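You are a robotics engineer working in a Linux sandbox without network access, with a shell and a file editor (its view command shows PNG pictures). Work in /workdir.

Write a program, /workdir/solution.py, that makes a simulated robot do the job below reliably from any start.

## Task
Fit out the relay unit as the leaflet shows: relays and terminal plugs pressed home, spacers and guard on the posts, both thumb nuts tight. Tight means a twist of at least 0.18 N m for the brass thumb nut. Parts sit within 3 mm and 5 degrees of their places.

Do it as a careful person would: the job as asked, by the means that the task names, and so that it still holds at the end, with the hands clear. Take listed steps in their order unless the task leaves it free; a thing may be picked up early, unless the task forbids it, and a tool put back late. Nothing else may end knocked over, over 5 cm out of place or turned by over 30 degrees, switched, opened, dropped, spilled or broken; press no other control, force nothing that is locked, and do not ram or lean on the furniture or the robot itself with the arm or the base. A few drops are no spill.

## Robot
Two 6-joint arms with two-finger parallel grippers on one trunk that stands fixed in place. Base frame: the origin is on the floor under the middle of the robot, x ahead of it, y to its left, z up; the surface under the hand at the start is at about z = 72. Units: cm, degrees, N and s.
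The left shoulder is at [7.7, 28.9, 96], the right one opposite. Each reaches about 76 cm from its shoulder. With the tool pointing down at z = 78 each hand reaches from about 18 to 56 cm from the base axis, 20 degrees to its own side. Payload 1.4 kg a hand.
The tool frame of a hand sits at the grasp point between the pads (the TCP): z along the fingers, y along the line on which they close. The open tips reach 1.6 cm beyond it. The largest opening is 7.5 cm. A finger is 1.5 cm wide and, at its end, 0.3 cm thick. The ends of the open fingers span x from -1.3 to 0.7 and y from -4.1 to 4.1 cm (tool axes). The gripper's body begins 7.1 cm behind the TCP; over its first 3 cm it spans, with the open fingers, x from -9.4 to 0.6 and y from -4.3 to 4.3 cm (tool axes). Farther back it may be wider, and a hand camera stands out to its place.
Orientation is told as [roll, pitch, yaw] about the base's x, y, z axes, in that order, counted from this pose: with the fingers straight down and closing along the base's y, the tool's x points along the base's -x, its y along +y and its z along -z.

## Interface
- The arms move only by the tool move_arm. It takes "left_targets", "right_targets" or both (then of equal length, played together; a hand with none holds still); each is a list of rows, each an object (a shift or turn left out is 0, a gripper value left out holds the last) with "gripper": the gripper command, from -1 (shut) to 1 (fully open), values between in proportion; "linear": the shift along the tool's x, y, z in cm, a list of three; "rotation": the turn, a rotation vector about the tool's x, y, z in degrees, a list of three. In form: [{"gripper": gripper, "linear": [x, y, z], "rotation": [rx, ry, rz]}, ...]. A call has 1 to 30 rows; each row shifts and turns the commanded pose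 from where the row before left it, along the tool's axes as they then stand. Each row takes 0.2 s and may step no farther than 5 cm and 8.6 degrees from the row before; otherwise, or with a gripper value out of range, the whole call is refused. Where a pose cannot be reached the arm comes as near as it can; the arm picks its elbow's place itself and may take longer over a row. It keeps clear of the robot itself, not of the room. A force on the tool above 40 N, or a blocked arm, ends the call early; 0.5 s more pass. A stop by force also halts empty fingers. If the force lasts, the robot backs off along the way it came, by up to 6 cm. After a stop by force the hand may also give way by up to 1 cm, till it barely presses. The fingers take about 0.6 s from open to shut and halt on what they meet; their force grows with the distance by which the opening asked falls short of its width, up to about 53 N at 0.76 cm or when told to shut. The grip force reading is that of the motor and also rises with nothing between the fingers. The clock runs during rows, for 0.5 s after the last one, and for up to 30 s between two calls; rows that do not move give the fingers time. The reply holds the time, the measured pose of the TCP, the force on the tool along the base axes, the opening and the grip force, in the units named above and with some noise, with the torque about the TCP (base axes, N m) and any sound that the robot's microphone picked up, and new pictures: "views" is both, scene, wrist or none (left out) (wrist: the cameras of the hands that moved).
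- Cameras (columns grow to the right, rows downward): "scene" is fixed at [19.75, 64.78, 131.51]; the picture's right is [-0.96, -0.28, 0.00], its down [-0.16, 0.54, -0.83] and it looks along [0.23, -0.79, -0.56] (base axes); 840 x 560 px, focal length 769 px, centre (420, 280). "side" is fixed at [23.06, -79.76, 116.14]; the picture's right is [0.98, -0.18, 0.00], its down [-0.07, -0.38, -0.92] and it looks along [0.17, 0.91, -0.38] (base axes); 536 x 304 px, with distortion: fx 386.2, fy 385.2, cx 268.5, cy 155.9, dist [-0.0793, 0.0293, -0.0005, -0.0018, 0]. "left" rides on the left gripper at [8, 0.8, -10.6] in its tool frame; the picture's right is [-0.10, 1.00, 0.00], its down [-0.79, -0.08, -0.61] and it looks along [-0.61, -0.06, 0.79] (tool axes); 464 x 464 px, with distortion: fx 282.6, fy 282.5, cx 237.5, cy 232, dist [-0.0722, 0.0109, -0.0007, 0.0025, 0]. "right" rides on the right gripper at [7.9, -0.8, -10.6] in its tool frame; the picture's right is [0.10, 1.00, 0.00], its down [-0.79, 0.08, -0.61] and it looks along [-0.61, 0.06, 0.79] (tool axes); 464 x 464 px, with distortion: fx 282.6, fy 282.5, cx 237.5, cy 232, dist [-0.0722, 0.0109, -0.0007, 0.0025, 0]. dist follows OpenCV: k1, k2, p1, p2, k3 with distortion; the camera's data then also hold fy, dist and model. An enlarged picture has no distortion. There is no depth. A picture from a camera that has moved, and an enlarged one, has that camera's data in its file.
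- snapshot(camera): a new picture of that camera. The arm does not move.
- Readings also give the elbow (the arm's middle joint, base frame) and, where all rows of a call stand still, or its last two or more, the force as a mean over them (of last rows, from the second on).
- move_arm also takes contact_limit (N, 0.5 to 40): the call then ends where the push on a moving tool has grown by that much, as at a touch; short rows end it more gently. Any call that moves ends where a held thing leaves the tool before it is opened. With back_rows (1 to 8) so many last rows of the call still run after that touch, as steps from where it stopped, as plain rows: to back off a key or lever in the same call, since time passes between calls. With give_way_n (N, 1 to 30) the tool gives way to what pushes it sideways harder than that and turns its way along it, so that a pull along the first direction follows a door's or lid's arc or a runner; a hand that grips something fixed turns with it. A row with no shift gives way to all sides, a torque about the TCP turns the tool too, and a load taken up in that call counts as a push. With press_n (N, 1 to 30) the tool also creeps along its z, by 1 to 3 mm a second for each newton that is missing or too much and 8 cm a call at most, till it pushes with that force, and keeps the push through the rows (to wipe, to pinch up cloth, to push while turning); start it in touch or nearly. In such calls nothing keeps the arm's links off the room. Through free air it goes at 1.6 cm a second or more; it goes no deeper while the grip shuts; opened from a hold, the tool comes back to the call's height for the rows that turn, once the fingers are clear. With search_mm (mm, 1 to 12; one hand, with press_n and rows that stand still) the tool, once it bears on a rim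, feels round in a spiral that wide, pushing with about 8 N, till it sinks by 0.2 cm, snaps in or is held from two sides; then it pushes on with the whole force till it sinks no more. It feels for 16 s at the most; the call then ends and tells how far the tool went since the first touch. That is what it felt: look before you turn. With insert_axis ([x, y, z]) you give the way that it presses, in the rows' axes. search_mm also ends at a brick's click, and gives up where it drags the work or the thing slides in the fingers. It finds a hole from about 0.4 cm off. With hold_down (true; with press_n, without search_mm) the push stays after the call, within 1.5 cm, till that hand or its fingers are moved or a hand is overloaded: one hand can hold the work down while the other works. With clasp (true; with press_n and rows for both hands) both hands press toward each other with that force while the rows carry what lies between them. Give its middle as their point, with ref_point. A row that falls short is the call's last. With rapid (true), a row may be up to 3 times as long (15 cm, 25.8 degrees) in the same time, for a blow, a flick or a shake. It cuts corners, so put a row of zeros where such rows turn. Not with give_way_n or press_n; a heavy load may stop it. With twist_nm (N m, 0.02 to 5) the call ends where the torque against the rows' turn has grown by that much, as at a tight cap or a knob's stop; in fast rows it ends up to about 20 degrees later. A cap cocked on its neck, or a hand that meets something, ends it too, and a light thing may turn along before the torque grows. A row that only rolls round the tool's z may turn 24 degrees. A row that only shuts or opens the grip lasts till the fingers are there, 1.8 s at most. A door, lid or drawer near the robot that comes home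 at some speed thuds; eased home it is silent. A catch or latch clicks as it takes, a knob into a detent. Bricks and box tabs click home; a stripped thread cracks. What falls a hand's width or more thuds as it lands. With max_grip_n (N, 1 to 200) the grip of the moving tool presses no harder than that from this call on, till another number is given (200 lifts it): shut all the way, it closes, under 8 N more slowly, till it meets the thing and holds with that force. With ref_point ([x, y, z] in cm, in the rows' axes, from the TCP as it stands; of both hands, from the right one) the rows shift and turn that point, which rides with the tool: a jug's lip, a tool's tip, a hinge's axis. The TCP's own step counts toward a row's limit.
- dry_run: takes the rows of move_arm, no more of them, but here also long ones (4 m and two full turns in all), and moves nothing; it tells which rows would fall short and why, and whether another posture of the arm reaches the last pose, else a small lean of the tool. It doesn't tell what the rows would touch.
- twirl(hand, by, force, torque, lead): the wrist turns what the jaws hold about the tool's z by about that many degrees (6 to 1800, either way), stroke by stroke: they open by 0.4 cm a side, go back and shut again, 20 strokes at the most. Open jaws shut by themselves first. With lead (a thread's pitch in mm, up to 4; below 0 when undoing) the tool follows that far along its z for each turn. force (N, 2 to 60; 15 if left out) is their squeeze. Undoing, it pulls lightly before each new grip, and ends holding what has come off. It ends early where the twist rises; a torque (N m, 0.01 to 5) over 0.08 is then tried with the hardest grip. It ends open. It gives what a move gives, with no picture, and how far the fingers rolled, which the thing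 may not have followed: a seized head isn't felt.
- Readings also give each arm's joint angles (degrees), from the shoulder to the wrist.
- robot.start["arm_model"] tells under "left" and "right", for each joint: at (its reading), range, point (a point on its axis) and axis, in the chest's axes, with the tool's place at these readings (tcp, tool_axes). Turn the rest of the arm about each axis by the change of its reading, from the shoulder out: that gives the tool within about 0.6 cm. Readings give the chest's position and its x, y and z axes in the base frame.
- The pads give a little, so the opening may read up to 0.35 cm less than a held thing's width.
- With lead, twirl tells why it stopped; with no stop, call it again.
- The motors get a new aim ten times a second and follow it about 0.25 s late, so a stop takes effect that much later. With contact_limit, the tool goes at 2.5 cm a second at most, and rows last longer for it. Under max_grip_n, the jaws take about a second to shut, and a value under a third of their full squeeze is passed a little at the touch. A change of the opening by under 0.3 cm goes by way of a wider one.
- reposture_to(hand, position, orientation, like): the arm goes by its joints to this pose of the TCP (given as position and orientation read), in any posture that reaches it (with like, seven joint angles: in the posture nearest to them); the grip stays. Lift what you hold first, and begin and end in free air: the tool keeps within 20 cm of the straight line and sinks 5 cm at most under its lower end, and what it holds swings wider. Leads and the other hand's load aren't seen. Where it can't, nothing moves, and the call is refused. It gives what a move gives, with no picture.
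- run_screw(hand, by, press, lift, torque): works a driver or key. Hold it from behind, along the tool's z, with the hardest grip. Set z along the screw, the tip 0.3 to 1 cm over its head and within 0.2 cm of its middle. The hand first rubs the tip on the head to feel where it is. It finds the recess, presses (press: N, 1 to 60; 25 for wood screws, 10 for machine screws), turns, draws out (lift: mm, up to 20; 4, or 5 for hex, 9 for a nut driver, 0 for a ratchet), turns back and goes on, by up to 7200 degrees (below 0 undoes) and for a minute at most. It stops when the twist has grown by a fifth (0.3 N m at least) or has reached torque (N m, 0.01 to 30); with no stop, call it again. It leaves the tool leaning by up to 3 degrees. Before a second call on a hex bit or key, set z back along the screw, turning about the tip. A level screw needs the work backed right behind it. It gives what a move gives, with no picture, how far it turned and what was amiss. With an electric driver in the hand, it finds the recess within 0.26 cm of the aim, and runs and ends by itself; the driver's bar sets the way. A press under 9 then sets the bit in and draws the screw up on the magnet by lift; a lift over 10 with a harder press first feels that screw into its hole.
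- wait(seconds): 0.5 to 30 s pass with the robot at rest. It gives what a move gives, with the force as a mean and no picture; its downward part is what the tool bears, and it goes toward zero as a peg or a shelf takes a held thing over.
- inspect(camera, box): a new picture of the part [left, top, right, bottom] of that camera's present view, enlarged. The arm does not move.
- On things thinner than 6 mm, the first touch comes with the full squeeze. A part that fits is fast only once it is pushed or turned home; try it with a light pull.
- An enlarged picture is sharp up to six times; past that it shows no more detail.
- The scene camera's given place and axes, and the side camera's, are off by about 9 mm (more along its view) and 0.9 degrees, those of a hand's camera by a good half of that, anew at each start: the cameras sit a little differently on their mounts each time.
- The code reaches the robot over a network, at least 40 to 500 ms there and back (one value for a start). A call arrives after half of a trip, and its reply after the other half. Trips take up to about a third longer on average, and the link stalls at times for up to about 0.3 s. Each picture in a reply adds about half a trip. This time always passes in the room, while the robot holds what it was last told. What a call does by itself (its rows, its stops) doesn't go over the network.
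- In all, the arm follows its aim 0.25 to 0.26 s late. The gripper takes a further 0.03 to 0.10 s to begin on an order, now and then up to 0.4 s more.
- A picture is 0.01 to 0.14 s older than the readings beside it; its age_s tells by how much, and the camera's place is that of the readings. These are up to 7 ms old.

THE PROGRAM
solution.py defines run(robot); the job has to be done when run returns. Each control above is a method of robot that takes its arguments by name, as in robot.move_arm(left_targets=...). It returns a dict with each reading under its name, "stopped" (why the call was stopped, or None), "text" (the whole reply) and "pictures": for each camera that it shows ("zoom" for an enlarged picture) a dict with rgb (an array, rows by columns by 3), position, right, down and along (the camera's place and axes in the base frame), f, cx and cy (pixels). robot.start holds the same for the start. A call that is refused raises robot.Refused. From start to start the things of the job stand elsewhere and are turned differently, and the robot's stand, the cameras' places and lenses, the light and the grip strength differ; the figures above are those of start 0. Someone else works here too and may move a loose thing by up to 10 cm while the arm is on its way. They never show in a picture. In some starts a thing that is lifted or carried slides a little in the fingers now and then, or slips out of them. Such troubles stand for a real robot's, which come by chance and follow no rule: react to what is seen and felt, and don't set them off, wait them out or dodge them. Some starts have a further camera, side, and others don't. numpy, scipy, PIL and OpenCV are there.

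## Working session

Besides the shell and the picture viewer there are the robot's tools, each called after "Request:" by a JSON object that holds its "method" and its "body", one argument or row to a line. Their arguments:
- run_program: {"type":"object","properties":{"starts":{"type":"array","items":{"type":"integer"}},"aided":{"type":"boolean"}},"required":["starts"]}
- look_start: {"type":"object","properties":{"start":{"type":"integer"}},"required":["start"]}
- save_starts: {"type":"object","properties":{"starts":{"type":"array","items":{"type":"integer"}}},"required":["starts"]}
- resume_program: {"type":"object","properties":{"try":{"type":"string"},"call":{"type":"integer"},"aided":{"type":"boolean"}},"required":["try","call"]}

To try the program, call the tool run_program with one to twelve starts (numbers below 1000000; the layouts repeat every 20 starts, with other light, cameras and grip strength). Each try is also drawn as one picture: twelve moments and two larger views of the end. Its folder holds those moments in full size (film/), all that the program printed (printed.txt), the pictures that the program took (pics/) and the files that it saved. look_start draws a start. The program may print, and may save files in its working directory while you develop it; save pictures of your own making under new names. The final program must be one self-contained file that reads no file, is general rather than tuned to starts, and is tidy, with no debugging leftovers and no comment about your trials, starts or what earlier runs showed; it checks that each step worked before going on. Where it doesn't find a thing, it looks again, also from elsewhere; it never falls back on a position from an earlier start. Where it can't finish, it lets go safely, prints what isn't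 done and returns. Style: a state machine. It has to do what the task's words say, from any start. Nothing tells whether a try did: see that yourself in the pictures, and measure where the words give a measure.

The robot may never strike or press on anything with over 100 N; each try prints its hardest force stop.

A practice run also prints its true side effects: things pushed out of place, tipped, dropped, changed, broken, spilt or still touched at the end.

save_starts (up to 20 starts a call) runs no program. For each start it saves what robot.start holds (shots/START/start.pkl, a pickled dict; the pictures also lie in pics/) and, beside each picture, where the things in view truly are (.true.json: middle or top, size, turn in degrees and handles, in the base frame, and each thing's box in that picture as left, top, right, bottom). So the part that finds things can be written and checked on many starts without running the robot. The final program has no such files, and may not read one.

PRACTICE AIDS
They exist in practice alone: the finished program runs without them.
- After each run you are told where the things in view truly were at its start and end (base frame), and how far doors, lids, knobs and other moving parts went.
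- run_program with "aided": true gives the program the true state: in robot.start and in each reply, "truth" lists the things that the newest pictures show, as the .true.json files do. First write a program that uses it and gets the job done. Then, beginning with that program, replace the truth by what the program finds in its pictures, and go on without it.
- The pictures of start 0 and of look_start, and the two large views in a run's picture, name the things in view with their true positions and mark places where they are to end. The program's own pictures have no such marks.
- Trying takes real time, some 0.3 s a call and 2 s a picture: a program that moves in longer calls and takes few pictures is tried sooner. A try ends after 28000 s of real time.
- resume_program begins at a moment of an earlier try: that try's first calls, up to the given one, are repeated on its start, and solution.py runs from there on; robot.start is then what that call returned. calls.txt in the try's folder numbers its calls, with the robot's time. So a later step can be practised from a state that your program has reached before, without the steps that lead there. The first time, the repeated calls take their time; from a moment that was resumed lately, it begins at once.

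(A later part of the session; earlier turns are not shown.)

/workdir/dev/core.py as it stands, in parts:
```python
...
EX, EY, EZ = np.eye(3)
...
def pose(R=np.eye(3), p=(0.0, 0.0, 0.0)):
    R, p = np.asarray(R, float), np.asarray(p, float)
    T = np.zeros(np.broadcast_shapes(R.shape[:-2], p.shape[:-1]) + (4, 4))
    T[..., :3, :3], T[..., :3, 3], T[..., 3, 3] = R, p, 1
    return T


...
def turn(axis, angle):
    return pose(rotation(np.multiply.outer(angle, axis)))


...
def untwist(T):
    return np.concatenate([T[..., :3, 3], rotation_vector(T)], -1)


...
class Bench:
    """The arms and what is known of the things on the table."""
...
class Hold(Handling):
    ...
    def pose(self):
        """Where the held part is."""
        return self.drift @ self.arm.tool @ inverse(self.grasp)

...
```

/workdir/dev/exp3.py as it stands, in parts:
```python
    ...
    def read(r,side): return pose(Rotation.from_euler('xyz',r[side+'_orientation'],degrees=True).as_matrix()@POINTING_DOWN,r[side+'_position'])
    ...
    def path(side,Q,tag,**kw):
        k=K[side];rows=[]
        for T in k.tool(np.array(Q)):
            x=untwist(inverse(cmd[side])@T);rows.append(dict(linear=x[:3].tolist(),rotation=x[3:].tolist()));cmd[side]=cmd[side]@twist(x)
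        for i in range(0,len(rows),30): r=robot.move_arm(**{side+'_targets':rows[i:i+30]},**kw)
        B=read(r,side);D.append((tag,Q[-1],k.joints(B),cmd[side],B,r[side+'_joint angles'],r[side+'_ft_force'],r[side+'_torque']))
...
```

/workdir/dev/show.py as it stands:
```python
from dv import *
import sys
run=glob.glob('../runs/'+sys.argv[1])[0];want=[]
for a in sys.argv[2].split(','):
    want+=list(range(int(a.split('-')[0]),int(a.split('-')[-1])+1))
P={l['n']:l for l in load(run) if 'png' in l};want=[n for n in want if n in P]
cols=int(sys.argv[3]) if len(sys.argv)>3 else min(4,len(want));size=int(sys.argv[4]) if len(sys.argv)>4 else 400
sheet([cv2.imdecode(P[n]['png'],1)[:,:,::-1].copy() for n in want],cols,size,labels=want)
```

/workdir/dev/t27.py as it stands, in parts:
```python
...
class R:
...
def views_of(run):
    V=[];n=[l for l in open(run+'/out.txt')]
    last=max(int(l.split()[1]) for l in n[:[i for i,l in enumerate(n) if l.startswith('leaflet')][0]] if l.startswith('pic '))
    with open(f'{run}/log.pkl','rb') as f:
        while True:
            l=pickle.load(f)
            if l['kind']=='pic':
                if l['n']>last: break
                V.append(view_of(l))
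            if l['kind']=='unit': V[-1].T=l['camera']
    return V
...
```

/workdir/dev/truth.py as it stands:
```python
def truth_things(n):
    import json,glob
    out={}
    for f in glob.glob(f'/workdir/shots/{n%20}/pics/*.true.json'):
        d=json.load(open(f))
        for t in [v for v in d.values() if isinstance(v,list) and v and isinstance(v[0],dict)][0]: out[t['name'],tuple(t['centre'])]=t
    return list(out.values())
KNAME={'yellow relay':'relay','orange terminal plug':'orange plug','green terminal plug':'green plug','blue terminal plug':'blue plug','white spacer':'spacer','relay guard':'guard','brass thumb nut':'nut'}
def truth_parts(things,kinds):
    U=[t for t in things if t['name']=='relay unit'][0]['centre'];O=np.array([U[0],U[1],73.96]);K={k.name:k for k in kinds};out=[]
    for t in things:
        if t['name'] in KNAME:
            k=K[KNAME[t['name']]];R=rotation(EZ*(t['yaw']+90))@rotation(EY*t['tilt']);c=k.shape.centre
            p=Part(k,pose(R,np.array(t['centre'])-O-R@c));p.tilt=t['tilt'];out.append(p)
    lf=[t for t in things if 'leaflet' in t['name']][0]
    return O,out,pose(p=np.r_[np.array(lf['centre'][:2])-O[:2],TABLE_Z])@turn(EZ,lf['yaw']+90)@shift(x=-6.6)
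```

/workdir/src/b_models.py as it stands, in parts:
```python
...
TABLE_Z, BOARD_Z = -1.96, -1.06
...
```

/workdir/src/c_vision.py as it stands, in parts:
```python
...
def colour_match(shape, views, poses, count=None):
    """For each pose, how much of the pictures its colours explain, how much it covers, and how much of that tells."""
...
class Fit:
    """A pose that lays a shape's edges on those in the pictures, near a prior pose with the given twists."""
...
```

```bash
cd /workdir/dev; cat > t44.py <<'EOF'
exec(open('t27.py').read().split("runs=[r")[0])
for run in sys.argv[1:]:
    run='../runs/'+run
    n=int(re.search(r'start(\d+)',run).group(1));b=Bench(R());V=views_of(run)
    O,parts,L=truth_parts(truth_things(n),b.kinds)
    print(run,untwist(L))
    grid = pose(p=[(x, y, TABLE_Z) for x in np.arange(7, 15, 0.7) for y in np.arange(-12, 6, 0.7)])
    grid = np.concatenate([grid @ turn(EZ, yaw) for yaw in (-3, -1, 1, 3)])
    explained, covered, _ = colour_match(b.panel, V, grid)
    sc=(explained / (covered + 0.1 * covered.mean()))
    start = grid[sc.argmax()]
    print(untwist(start),sc.max())
    twists = np.diag([0.6, 0.6, 0.02, 0.1, 0.3, 2.5])
    start = Fit(b.panel, V, start, start, twists, (9, 6, 4, 3)).T
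    print(untwist(start))
    for T in start @ pose(p=np.outer(np.arange(-5, 15.1, 1.0), EY)):
        f=Fit(b.panel, V, T, T, twists, (6, 4, 3)); print(untwist(f.T)[[0,1,5]],'%.2f %.2f'%(f.support,f.match),f.seen)
    ims=[cv2.resize(v.rgb if hasattr(v,'rgb') else v.image,(300,300)) for v in V] if hasattr(V[0],'rgb') else None
    if ims:
        ims+= [ims[0]*0]*(-len(ims)%5)
        cv2.imwrite('../view/a.png',np.vstack([np.hstack(ims[i:i+5]) for i in range(0,len(ims),5)])[...,::-1])
EOF
python3 t44.py 038_start328 038_start349; grep -n "LEAFLET" ../src/b_models.py | head -3; python3 show.py 2>&1 | tail -3; head -40 ../runs/038_start349/out.txt | cut -c1-150
```

```text
../runs/038_start328 [12.30 -2.70 -1.96 0.00 0.00 0.00]
[11.90 -12.00 -1.96 0.00 0.00 -3.00] 0.27808002230822326
[12.28 -12.06 -1.96 -0.00 -0.01 0.26]
[12.31 -16.79 0.31] 0.45 0.23 1229.5396825396826
[12.31 -16.03 0.32] 0.48 0.27 1242.5476190476193
[12.30 -14.93 0.29] 0.45 0.34 1247.6825396825398
[12.31 -13.83 0.45] 0.57 0.35 1258.6825396825398
[12.30 -13.51 0.40] 0.55 0.34 1267.6349206349207
[12.29 -12.06 0.32] 0.50 0.33 1293.626984126984
[12.28 -11.09 0.32] 0.47 0.30 1376.0396825396826
[12.28 -9.94 0.33] 0.48 0.25 1390.0079365079364
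[12.27 -9.08 0.32] 0.48 0.24 1398.9920634920636
[12.27 -8.13 0.36] 0.48 0.23 1407.8888888888887
[12.26 -6.92 0.31] 0.49 0.20 1411.920634920635
[12.25 -6.04 0.33] 0.50 0.20 1417.8492063492063
[12.25 -5.15 0.32] 0.50 0.17 1421.8809523809523
[12.24 -3.81 0.40] 0.56 0.20 1423.8809523809523
[12.22 -2.73 0.31] 0.62 0.32 1441.7380952380952
[12.23 -1.99 0.33] 0.56 0.25 1432.7698412698414
[12.22 -1.43 0.26] 0.55 0.18 1414.8571428571427
[12.22 -0.18 0.30] 0.51 0.17 1401.0
[12.21 0.96 0.30] 0.50 0.27 1378.2142857142858
[12.21 1.85 0.30] 0.49 0.28 1381.2142857142858
[12.21 2.79 0.29] 0.50 0.23 1388.1190476190477
../runs/038_start349 [11.30 -2.08 -1.96 0.00 0.00 -1.00]
[11.20 -8.50 -1.96 0.00 0.00 -1.00] 0.3340005392595412
[11.16 -8.49 -1.96 -0.00 -0.00 -0.80]
[11.09 -13.20 -0.69] 0.61 0.34 1202.888888888889
[11.10 -12.90 -0.70] 0.60 0.34 1208.9126984126983
[11.12 -11.37 -0.76] 0.56 0.35 1241.873015873016
[11.13 -10.49 -0.79] 0.56 0.31 1233.0873015873017
[11.14 -9.44 -0.80] 0.57 0.33 1247.0238095238096
[11.16 -8.48 -0.79] 0.58 0.38 1264.0238095238096
[11.17 -7.55 -0.79] 0.57 0.36 1343.484126984127
[11.19 -6.26 -0.80] 0.58 0.31 1369.3571428571431
[11.20 -5.36 -0.80] 0.58 0.30 1422.968253968254
[11.21 -4.40 -0.82] 0.56 0.25 1459.6507936507937
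[11.23 -3.18 -0.78] 0.63 0.23 1435.857142857143
[11.24 -2.12 -0.79] 0.73 0.38 1436.9285714285716
[11.26 -1.37 -0.82] 0.62 0.36 1429.968253968254
[11.26 -0.78 -0.86] 0.59 0.30 1427.0555555555557
[11.28 0.33 -0.82] 0.55 0.31 1431.031746031746
[11.30 1.51 -0.81] 0.53 0.38 1404.2380952380952
[11.31 2.34 -0.81] 0.54 0.34 1390.3492063492063
[11.32 3.35 -0.81] 0.52 0.28 1394.3253968253969
[11.34 4.59 -0.81] 0.52 0.30 1355.5555555555557
[11.36 5.59 -0.80] 0.50 0.30 1337.6031746031745
[11.37 6.58 -0.80] 0.51 0.30 1352.373015873016
148:LEAFLET_WIDTH, LEAFLET_TOP = 42.0, np.array([8.8, 0.0, 29.0])
237:    s, half = Shape(0.7), LEAFLET_WIDTH / 2
238:    up = unit(LEAFLET_TOP)
    run=glob.glob('../runs/'+sys.argv[1])[0];want=[]
                             ~~~~~~~~^^^
IndexError: list index out of range
## PREPARE None clock 0
travel margin 1.13 stops 2
pic 0 right unit [-0.17 7.29 0.02 -0.34 0.32 2.48] sup 0.88 match 0.64 seen 867 surprise 2.0 cpu 0.07
travel margin 6.35 stops 2
pic 1 right unit [0.09 0.14 -0.05 0.11 0.02 0.04] sup 0.90 match 0.61 seen 1022 surprise 1.0 cpu 0.16
travel margin 6.16 stops 2
pic 2 right unit [0.01 -0.16 -0.06 -0.08 0.06 -0.10] sup 0.83 match 0.63 seen 825 surprise 1.0 cpu 0.14
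travel margin 5.02 stops 2
pic 3 right unit [0.06 -0.08 -0.04 -0.10 -0.06 -0.06] sup 0.94 match 0.73 seen 1002 surprise 0.9 cpu 0.15
travel margin 1.18 stops 2
pic 4 right unit [0.20 -0.12 -0.25 -0.05 0.19 0.07] sup 0.86 match 0.73 seen 929 surprise 2.2 cpu 0.15
travel margin 1.65 stops 2
pic 5 right unit [-0.09 -0.13 -0.20 -0.41 0.12 0.09] sup 0.87 match 0.75 seen 809 surprise 2.1 cpu 0.15
travel margin 6.03 stops 2
pic 6 right unit [0.27 -0.08 -0.04 -0.03 -0.08 -0.00] sup 0.91 match 0.74 seen 859 surprise 2.6 cpu 0.15
mount True [0.42 -0.06 0.10 0.40 0.05 -0.22] x [-0.01 0.73 -0.04 -0.52 0.10 3.00 0.00 0.05 0.19 0.47 -0.09 0.00 -0.51 -7.70 -0.79 0.11 -0.90 0.16]
travel margin 1.13 stops 2
pic 7 left unit [-1.52 8.48 0.42 -0.22 2.71 0.69] sup 0.86 match 0.73 seen 1001 surprise 2.6 cpu 0.06
travel margin 6.71 stops 2
pic 8 left unit [0.01 0.18 0.09 0.09 0.07 0.17] sup 0.90 match 0.67 seen 920 surprise 1.6 cpu 0.12
travel margin 6.10 stops 2
pic 9 left unit [0.02 -0.18 0.15 -0.21 0.03 0.03] sup 0.85 match 0.65 seen 824 surprise 1.3 cpu 0.12
travel margin 5.04 stops 2
pic 10 left unit [-0.17 -0.12 0.03 -0.09 0.14 -0.08] sup 0.94 match 0.75 seen 1011 surprise 1.5 cpu 0.14
travel margin 0.58 stops 2
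pic 11 left unit [0.27 0.26 -0.00 -0.12 -0.28 -0.03] sup 0.92 match 0.73 seen 852 surprise 1.7 cpu 0.14
travel margin 1.71 stops 2
pic 12 left unit [-0.16 0.10 -0.07 0.15 0.19 0.01] sup 0.87 match 0.76 seen 812 surprise 1.0 cpu 0.12
travel margin 5.48 stops 2
pic 13 left unit [0.14 0.01 -0.04 -0.00 0.13 -0.00] sup 0.97 match 0.73 seen 868 surprise 1.5 cpu 0.13
mount True [0.25 0.17 1.14 0.13 -0.16 0.11] x [-0.16 0.72 -0.22 -2.26 2.20 0.57 -0.00 0.07 0.18 0.44 -0.08 -0.00 -1.37 -8.19 -0.60 -0.31 -0.88 -0.09]
leaflet [11.09 -13.20 -1.96 0.02 -0.04 -0.69] sup 0.61 match 0.34
spots guard 0.66 [11.90 11.60 -0.60] 0.91 [-11.90 -16.90 0.70]
spots guard 0.66 [11.90 11.60 -0.60]
spots relay 0.43 [-0.80 21.60 0.00] 0.48 [-13.80 11.50 1.00] 0.07 [-19.70 -0.20 -1.10] 0.49 [9.40 15.90 -0.80] -0.04 [0.70 -26.60 -1.00]
spots relay 0.43 [-0.80 21.60 0.00] 0.48 [-13.80 11.50 1.00] 0.07 [-19.70 -0.20 -1.10] -0.04 [0.70 -26.60 -1.00]
spots relay 0.43 [-0.80 21.60 0.00] 0.07 [-19.70 -0.20 -1.10] -0.04 [0.70 -26.60 -1.00]
spots relay 0.07 [-19.70 -0.20 -1.10] -0.04 [0.70 -26.60 -1.00]
spots orange plug 0.77 [-4.20 -13.30 -0.10]
spots green plug 0.50 [3.50 21.70 -1.20]
```

```bash
cd /workdir/dev; python3 show.py 038_start328 0,1,2,3,4,5,6,7,8,9,10,11,12,13 5 300; grep -n "'pale'\|'table'" ../src/*.py; sed -n 1,120p ../src/c_vision.py
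```

```text
../src/b_models.py:186:    s.mark(rectangle(-0.5, 1.27, -0.852, 0.852, height), EZ, 'pale', 1.3)
../src/b_models.py:208:    s.rod(0, 0, 0, SPACER_HEIGHT, 0.712, 'pale')
../src/b_models.py:240:    s.face(np.array([-half * EY, half * EY, half * EY + up, up - half * EY]), normal, 'pale', 0.5)
../src/b_models.py:241:    s.face(rectangle(-1, 0, -half, half, 0), EZ, 'table', 0.5)
../src/b_models.py:245:        s.face(np.array([end, inside, inside + 4 * up, end + 4 * up]), normal, 'pale', 3.0, 4)
../src/b_models.py:246:        s.face(rectangle(0, 4, side * half, side * (half + 1.5), 0), EZ, 'table', 3.0, 4)
../src/c_vision.py:30:    'table': lambda r, b, v: all_of(above(b, 0.1, 0.05), below(r, -0.14, 0.06), below(b + 0.2 * r, 0.215, 0.035)),
../src/c_vision.py:31:    'pale': lambda r, b, v: all_of(below(np.hypot(r, b), 0.2, 0.06), above(v, 0.22, 0.2)),
../src/c_vision.py:37:COLOURLESS = ('pale', 'metal')
../src/c_vision.py:98:        rows, columns = self.mask('pale').shape
../src/g0_kinds.py:96:        Kind('spacer', spacer_shape(), 'pale', *on_posts(0), list(any_yaw @ EY) + [EZ, -EZ], (3.9, 1.0), faces[:2],
../src/g2_finder.py:9:    ORDER = ('metal', 'yellow', 'orange', 'green', 'blue', 'brass', 'pale')


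# -------------------------------------------------------------------- vision

def above(x, level, width):
    return np.clip((x - level) / width, -1, 1)


def below(x, level, width):
    return np.clip((level - x) / width, -1, 1)


def all_of(*tests):
    return np.minimum.reduce(tests)


# Each colour is a test, from -1 to 1, on log(red / green), log(blue / green) and the log brightness,
# all relative to the gripper's grey.
COLOURS = {
    'yellow': lambda r, b, v: all_of(below(b + 1.5 * r, -0.26, 0.1), below(b, -0.3, 0.1), below(r + 0.1 * b, 0.22, 0.06),
                                     above(r, -0.15, 0.1)),
    'brass': lambda r, b, v: all_of(below(b, -0.48, 0.08), below(r + 0.3 * b, 0.14, 0.06), above(r, -0.1, 0.1)),
    'tarnish': lambda r, b, v: np.maximum(COLOURS['brass'](r, b, v), np.minimum(below(v, 0.3, 0.3), below(b, 0, 0.1)) * 0.5),
    'orange': lambda r, b, v: all_of(above(r + 0.2 * b, 0.25, 0.07), below(b, -0.1, 0.1)),
    'red': lambda r, b, v: all_of(above(r, 0.28, 0.12), above(b + 0.5 * r, -0.35, 0.1)),
    'green': lambda r, b, v: all_of(below(r, -0.3, 0.12), below(b - 0.36 * r, -0.04, 0.06)),
    'circuit': lambda r, b, v: all_of(below(r, -0.14, 0.08), below(b, 0.0, 0.06)),
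    'blue': lambda r, b, v: all_of(above(b + 0.2 * r, 0.215, 0.035), below(r, -0.1, 0.1)),
    'wood': lambda r, b, v: all_of(below(b, -0.14, 0.08), above(b, -0.55, 0.1), above(r, -0.03, 0.06), below(r, 0.3, 0.06)),
    'table': lambda r, b, v: all_of(above(b, 0.1, 0.05), below(r, -0.14, 0.06), below(b + 0.2 * r, 0.215, 0.035)),
    'pale': lambda r, b, v: all_of(below(np.hypot(r, b), 0.2, 0.06), above(v, 0.22, 0.2)),
    'metal': lambda r, b, v: all_of(below(np.hypot(r + 0.03, b - 0.04), 0.19, 0.06), above(v, 0.1, 0.2)),
    'grey': lambda r, b, v: below(np.hypot(r, b), 0.27, 0.1),
    'dark': lambda r, b, v: all_of(below(v, 0.3, 0.25), below(np.hypot(r, b), 0.35, 0.15)),
    'black': lambda r, b, v: all_of(below(v, 0.0, 0.3), below(np.hypot(r, b), 0.35, 0.12)),
}
COLOURLESS = ('pale', 'metal')


def log_colour(rgb):
    return np.log(rgb.astype(np.float32) + 12)


class View:
    """An undistorted picture with its camera's pose and a depth map of what is known to be in the way."""

    COARSE = 4

    def __init__(self, picture, T, grey):
        self.rgb, self.T, self.grey = picture['rgb'], T, grey
        self.f, self.c = picture['f'], np.array([picture['cx'], picture['cy']]) - 0.5
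        self.size = np.array(self.rgb.shape[1::-1])
        self.cover = np.zeros(self.size[::-1] // self.COARSE + 1, np.float32)
        self.masks, self.tone = {}, None

    def project(self, points):
        """Pixels for points in the camera's frame."""
        return points[..., :2] * (self.f / np.maximum(points[..., 2:], 0.1)) + self.c

    def pixels(self, points):
        return self.project(apply(inverse(self.T), points))

    def rays(self, pixels):
        flat = (np.asarray(pixels, float) - self.c) / self.f
        return np.concatenate([flat, np.ones(flat.shape[:-1] + (1,))], -1)

    def at_height(self, pixels, z):
        rays = self.rays(pixels) @ self.T[:3, :3].T
        return self.T[:3, 3] + rays * ((z - self.T[2, 3]) / np.minimum(rays[..., 2], -1e-3))[..., None]

    def obstruct(self, shape, T):
        """Notes that a shape hides what lies behind it."""
        M = inverse(self.T) @ T
        for corners, planes in shape.solids:
            X = apply(M, corners)
            if X[:, 2].max() < 1:
                continue
            cells = self.project(X) / self.COARSE
            (u0, v0), (u1, v1) = np.clip([cells.min(0) - 2, cells.max(0) + 2], 0, self.cover.shape[::-1]).astype(int)
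            if u1 > u0 and v1 > v0:
                rays = self.rays((np.stack(np.meshgrid(np.arange(u0, u1), np.arange(v0, v1)), -1) + 0.5) * self.COARSE)
                normals = planes[:, :3] @ M[:3, :3].T
                slope = rays @ normals.T
                depth = (normals @ M[:3, 3] - planes[:, 3] + 0.06) / np.where(slope == 0, 1e-9, slope)
                enter, leave = np.where(slope < 0, depth, 0.1).max(-1), np.where(slope >= 0, depth, 1e3).min(-1)
                patch = self.cover[v0:v1, u0:u1]
                patch[:] = np.maximum(patch, np.where(enter < leave, 1 / enter, 0))

    def blank(self, corners):
        """Takes the outline of these points out of the picture."""
        X = apply(inverse(self.T), corners)
        if X[:, 2].min() > 1:
            outline = cv2.convexHull(np.round((self.project(X) / self.COARSE - 0.5) * 16).astype(np.int32))
            cv2.fillConvexPoly(self.cover, outline, 1, shift=4)

    def discount_background(self, leaflet):
        """Takes no grey or white that is seen against the floor or the leaflet for a part."""
        rows, columns = self.mask('pale').shape
        pixels = np.stack(np.meshgrid(np.arange(columns), np.arange(rows)), -1) * 2
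        x, y, _ = np.moveaxis(self.at_height(pixels, TABLE_Z), -1, 0)
        pale = (x < TABLE[0]) | (x > TABLE[1]) | (y < TABLE[2]) | (y > TABLE[3])
        M, normal = inverse(leaflet) @ self.T, np.cross(LEAFLET_TOP, EY)
        rays = self.rays(pixels) @ M[:3, :3].T
        _, y, z = np.moveaxis(M[:3, 3] - rays * (M[:3, 3] @ normal / np.minimum(rays @ normal, -1e-3))[..., None], -1, 0)
        pale |= (abs(y) < LEAFLET_WIDTH / 2 + 0.9) & (z > -0.3) & (z < LEAFLET_TOP[2])
        for colour in COLOURLESS:
            self.mask(colour)[pale] = np.minimum(self.mask(colour)[pale], 0)

    def keep_to_table(self):
        """Leaves out what is seen against known things."""
        self.cover[cv2.dilate((self.cover > 0).astype(np.uint8), np.ones((3, 3))) > 0] = 1

    def shows(self, points, border=4):
        """Pixels of points in the camera's frame, and which of them are in the picture and not covered."""
        u = self.project(points)
        inside = np.clip(u, border, self.size - 1 - border)
        cell = (inside * (1 / self.COARSE)).astype(int)
        free = self.cover[cell[..., 1], cell[..., 0]] * (points[..., 2] - 0.25) < 1
        return inside, free & (inside[..., 0] == u[..., 0]) & (inside[..., 1] == u[..., 1]) & (points[..., 2] > 1)
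```

View /workdir/view/a.png

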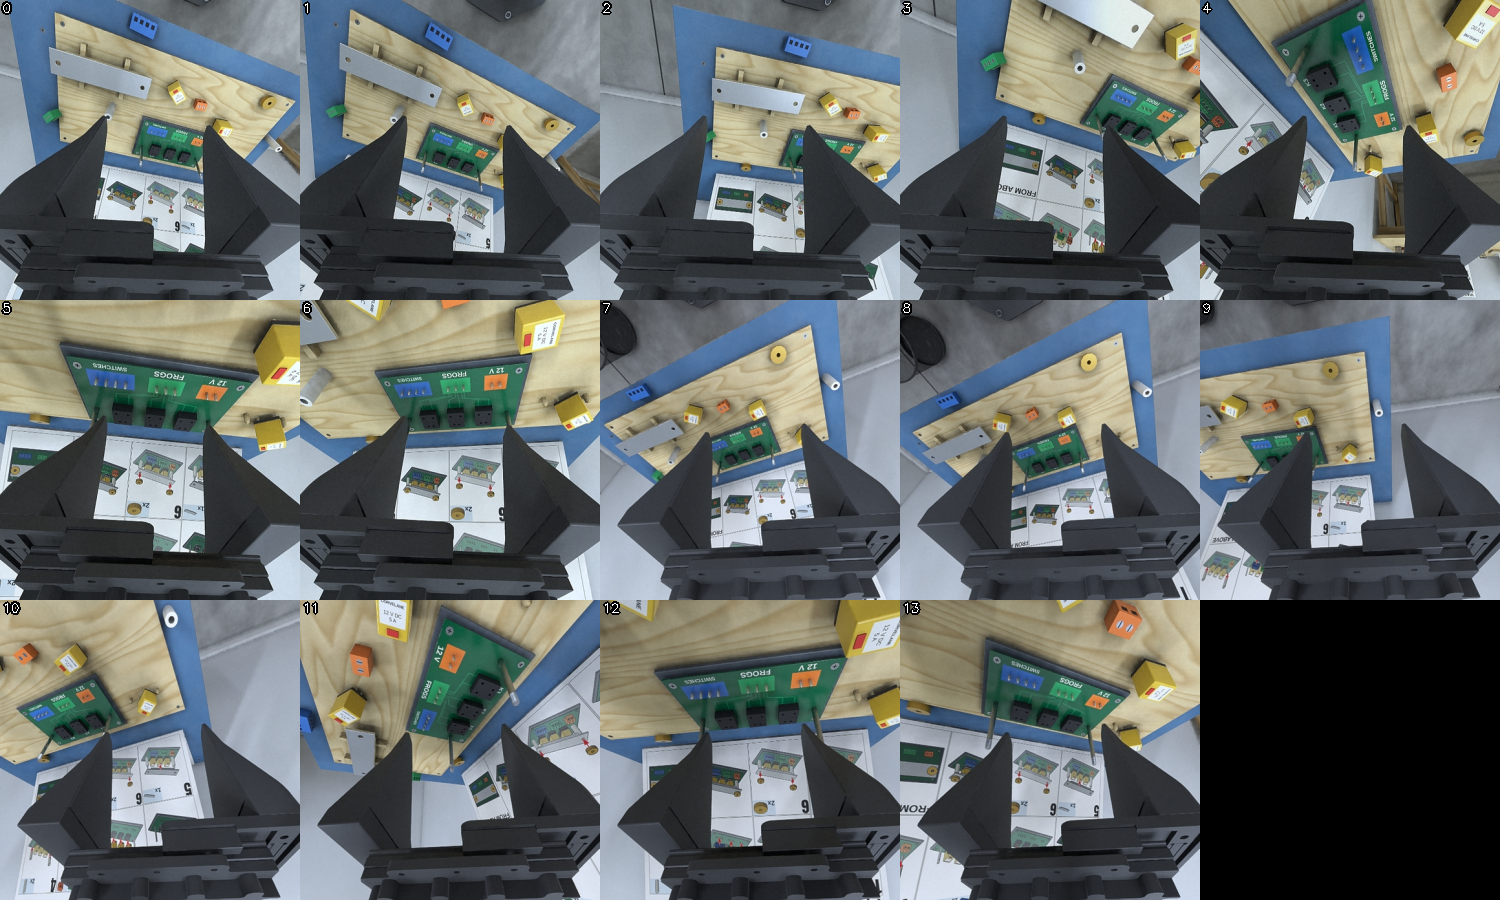

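```bash
cd /workdir/dev; cat > t45.py <<'EOF'
exec(open('t27.py').read().split("runs=[r")[0])
runs=[r for g in sys.argv[1].split(',') for r in sorted(glob.glob('../runs/'+g)) if os.path.exists(r+'/out.txt') and os.path.exists(r+'/log.pkl') and 'leaflet [' in open(r+'/out.txt').read()]
res=[]
for run in runs:
  try:
    n=int(re.search(r'start(\d+)',run).group(1));b=Bench(R());V=views_of(run)
    O,parts,L=truth_parts(truth_things(n),b.kinds)
    grid = pose(p=[(x, y, TABLE_Z) for x in np.arange(7, 15, 0.7) for y in np.arange(-12, 6, 0.7)])
    grid = np.concatenate([grid @ turn(EZ, yaw) for yaw in (-3, -1, 1, 3)])
    explained, covered, _ = colour_match(b.panel, V, grid)
    start = grid[(explained / (covered + 0.1 * covered.mean())).argmax()]
    twists = np.diag([0.6, 0.6, 0.02, 0.1, 0.3, 2.5])
    start = Fit(b.panel, V, start, start, twists, (9, 6, 4, 3)).T
    F=[Fit(b.panel, V, T, T, twists, (6, 4, 3)) for T in start @ pose(p=np.outer(np.arange(-13, 7.1, 1.0)-start[1,3], EY))]
    A=np.array([(f.T[1,3]-L[1,3],f.support,f.match) for f in F]);ok=abs(A[:,0])<0.6;bad=abs(A[:,0])>1.5
    s=run[8:]+' L %s '%untwist(L)[[0,1,5]]
    for w in (0,0.25,0.5):
        sc=A[:,1]+w*A[:,2]; s+=' w%.2f: %.2f vs %.2f (%.0f)'%(w,sc[ok].max() if ok.any() else -1,sc[bad].max(),A[bad,0][sc[bad].argmax()])
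    print(s,flush=True)
  except Exception as e: print(run,'ERR',repr(e))
EOF
timeout 560 python3 t45.py '038*,037*,031*,030*,029*,028*'
```

```text
038_start328 L [12.30 -2.70 0.00]  w0.00: 0.62 vs 0.55 (-11) w0.25: 0.70 vs 0.64 (-11) w0.50: 0.78 vs 0.73 (-11)
038_start342 L [11.70 0.58 1.00]  w0.00: 0.77 vs 0.62 (-11) w0.25: 0.92 vs 0.70 (2) w0.50: 1.06 vs 0.80 (4)
038_start346 L [12.20 -5.10 0.00]  w0.00: 0.69 vs 0.59 (-4) w0.25: 0.78 vs 0.67 (-4) w0.50: 0.87 vs 0.75 (-4)
038_start347 L [11.60 -2.50 0.00]  w0.00: 0.83 vs 0.66 (-11) w0.25: 0.96 vs 0.74 (-11) w0.50: 1.09 vs 0.83 (-11)
038_start348 L [12.30 -2.70 0.00]  w0.00: 0.82 vs 0.66 (3) w0.25: 0.97 vs 0.76 (4) w0.50: 1.11 vs 0.87 (4)
038_start349 L [11.30 -2.08 -1.00]  w0.00: 0.73 vs 0.61 (-11) w0.25: 0.82 vs 0.70 (-11) w0.50: 0.92 vs 0.78 (-11)
038_start351 L [11.60 -2.50 0.00]  w0.00: 0.78 vs 0.63 (2) w0.25: 0.93 vs 0.73 (2) w0.50: 1.07 vs 0.82 (2)
038_start352 L [12.20 -5.48 -1.00]  w0.00: 0.77 vs 0.67 (11) w0.25: 0.90 vs 0.77 (11) w0.50: 1.04 vs 0.87 (11)
038_start354 L [10.51 -4.55 3.00]  w0.00: 0.80 vs 0.68 (11) w0.25: 0.94 vs 0.78 (11) w0.50: 1.09 vs 0.89 (11)
038_start355 L [8.40 -7.83 2.00]  w0.00: 0.79 vs 0.65 (11) w0.25: 0.89 vs 0.68 (-2) w0.50: 1.00 vs 0.72 (-2)
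038_start358 L [11.50 -3.57 -2.00]  w0.00: 0.65 vs 0.53 (-3) w0.25: 0.74 vs 0.60 (-3) w0.50: 0.84 vs 0.67 (-3)
038_start359 L [10.50 0.60 0.00]  w0.00: 0.79 vs 0.64 (2) w0.25: 0.93 vs 0.72 (2) w0.50: 1.07 vs 0.81 (2)
037_start320 L [11.60 -2.50 0.00]  w0.00: 0.77 vs 0.60 (-4) w0.25: 0.91 vs 0.71 (2) w0.50: 1.04 vs 0.82 (2)
037_start321 L [11.60 -2.50 0.00]  w0.00: 0.76 vs 0.60 (-11) w0.25: 0.88 vs 0.66 (-11) w0.50: 0.99 vs 0.73 (-4)
037_start323 L [11.10 -6.98 -1.00]  w0.00: 0.78 vs 0.65 (-3) w0.25: 0.89 vs 0.73 (-2) w0.50: 1.01 vs 0.83 (-2)
037_start324 L [11.80 -4.28 -1.00]  w0.00: 0.74 vs 0.62 (11) w0.25: 0.89 vs 0.72 (11) w0.50: 1.04 vs 0.82 (11)
037_start325 L [11.60 -2.50 0.00]  w0.00: 0.75 vs 0.60 (-11) w0.25: 0.87 vs 0.67 (-11) w0.50: 0.98 vs 0.75 (-11)
037_start330 L [11.50 -4.68 -1.00]  w0.00: 0.76 vs 0.60 (-2) w0.25: 0.91 vs 0.70 (-3) w0.50: 1.05 vs 0.80 (-3)
037_start331 L [11.60 -2.50 0.00]  w0.00: 0.77 vs 0.61 (2) w0.25: 0.91 vs 0.71 (2) w0.50: 1.06 vs 0.81 (2)
037_start333 L [11.40 -4.87 -2.00]  w0.00: 0.81 vs 0.66 (11) w0.25: 0.94 vs 0.76 (11) w0.50: 1.07 vs 0.86 (11)
037_start336 L [10.30 -4.02 1.00]  w0.00: 0.76 vs 0.62 (-4) w0.25: 0.86 vs 0.69 (-4) w0.50: 0.97 vs 0.77 (-4)
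037_start337 L [8.20 1.63 -2.00]  w0.00: 0.81 vs 0.75 (-11) w0.25: 0.90 vs 0.79 (-11) w0.50: 0.99 vs 0.82 (-11)
037_start338 L [11.50 -3.57 -2.00]  w0.00: 0.69 vs 0.57 (-4) w0.25: 0.79 vs 0.65 (-4) w0.50: 0.88 vs 0.73 (-5)
```

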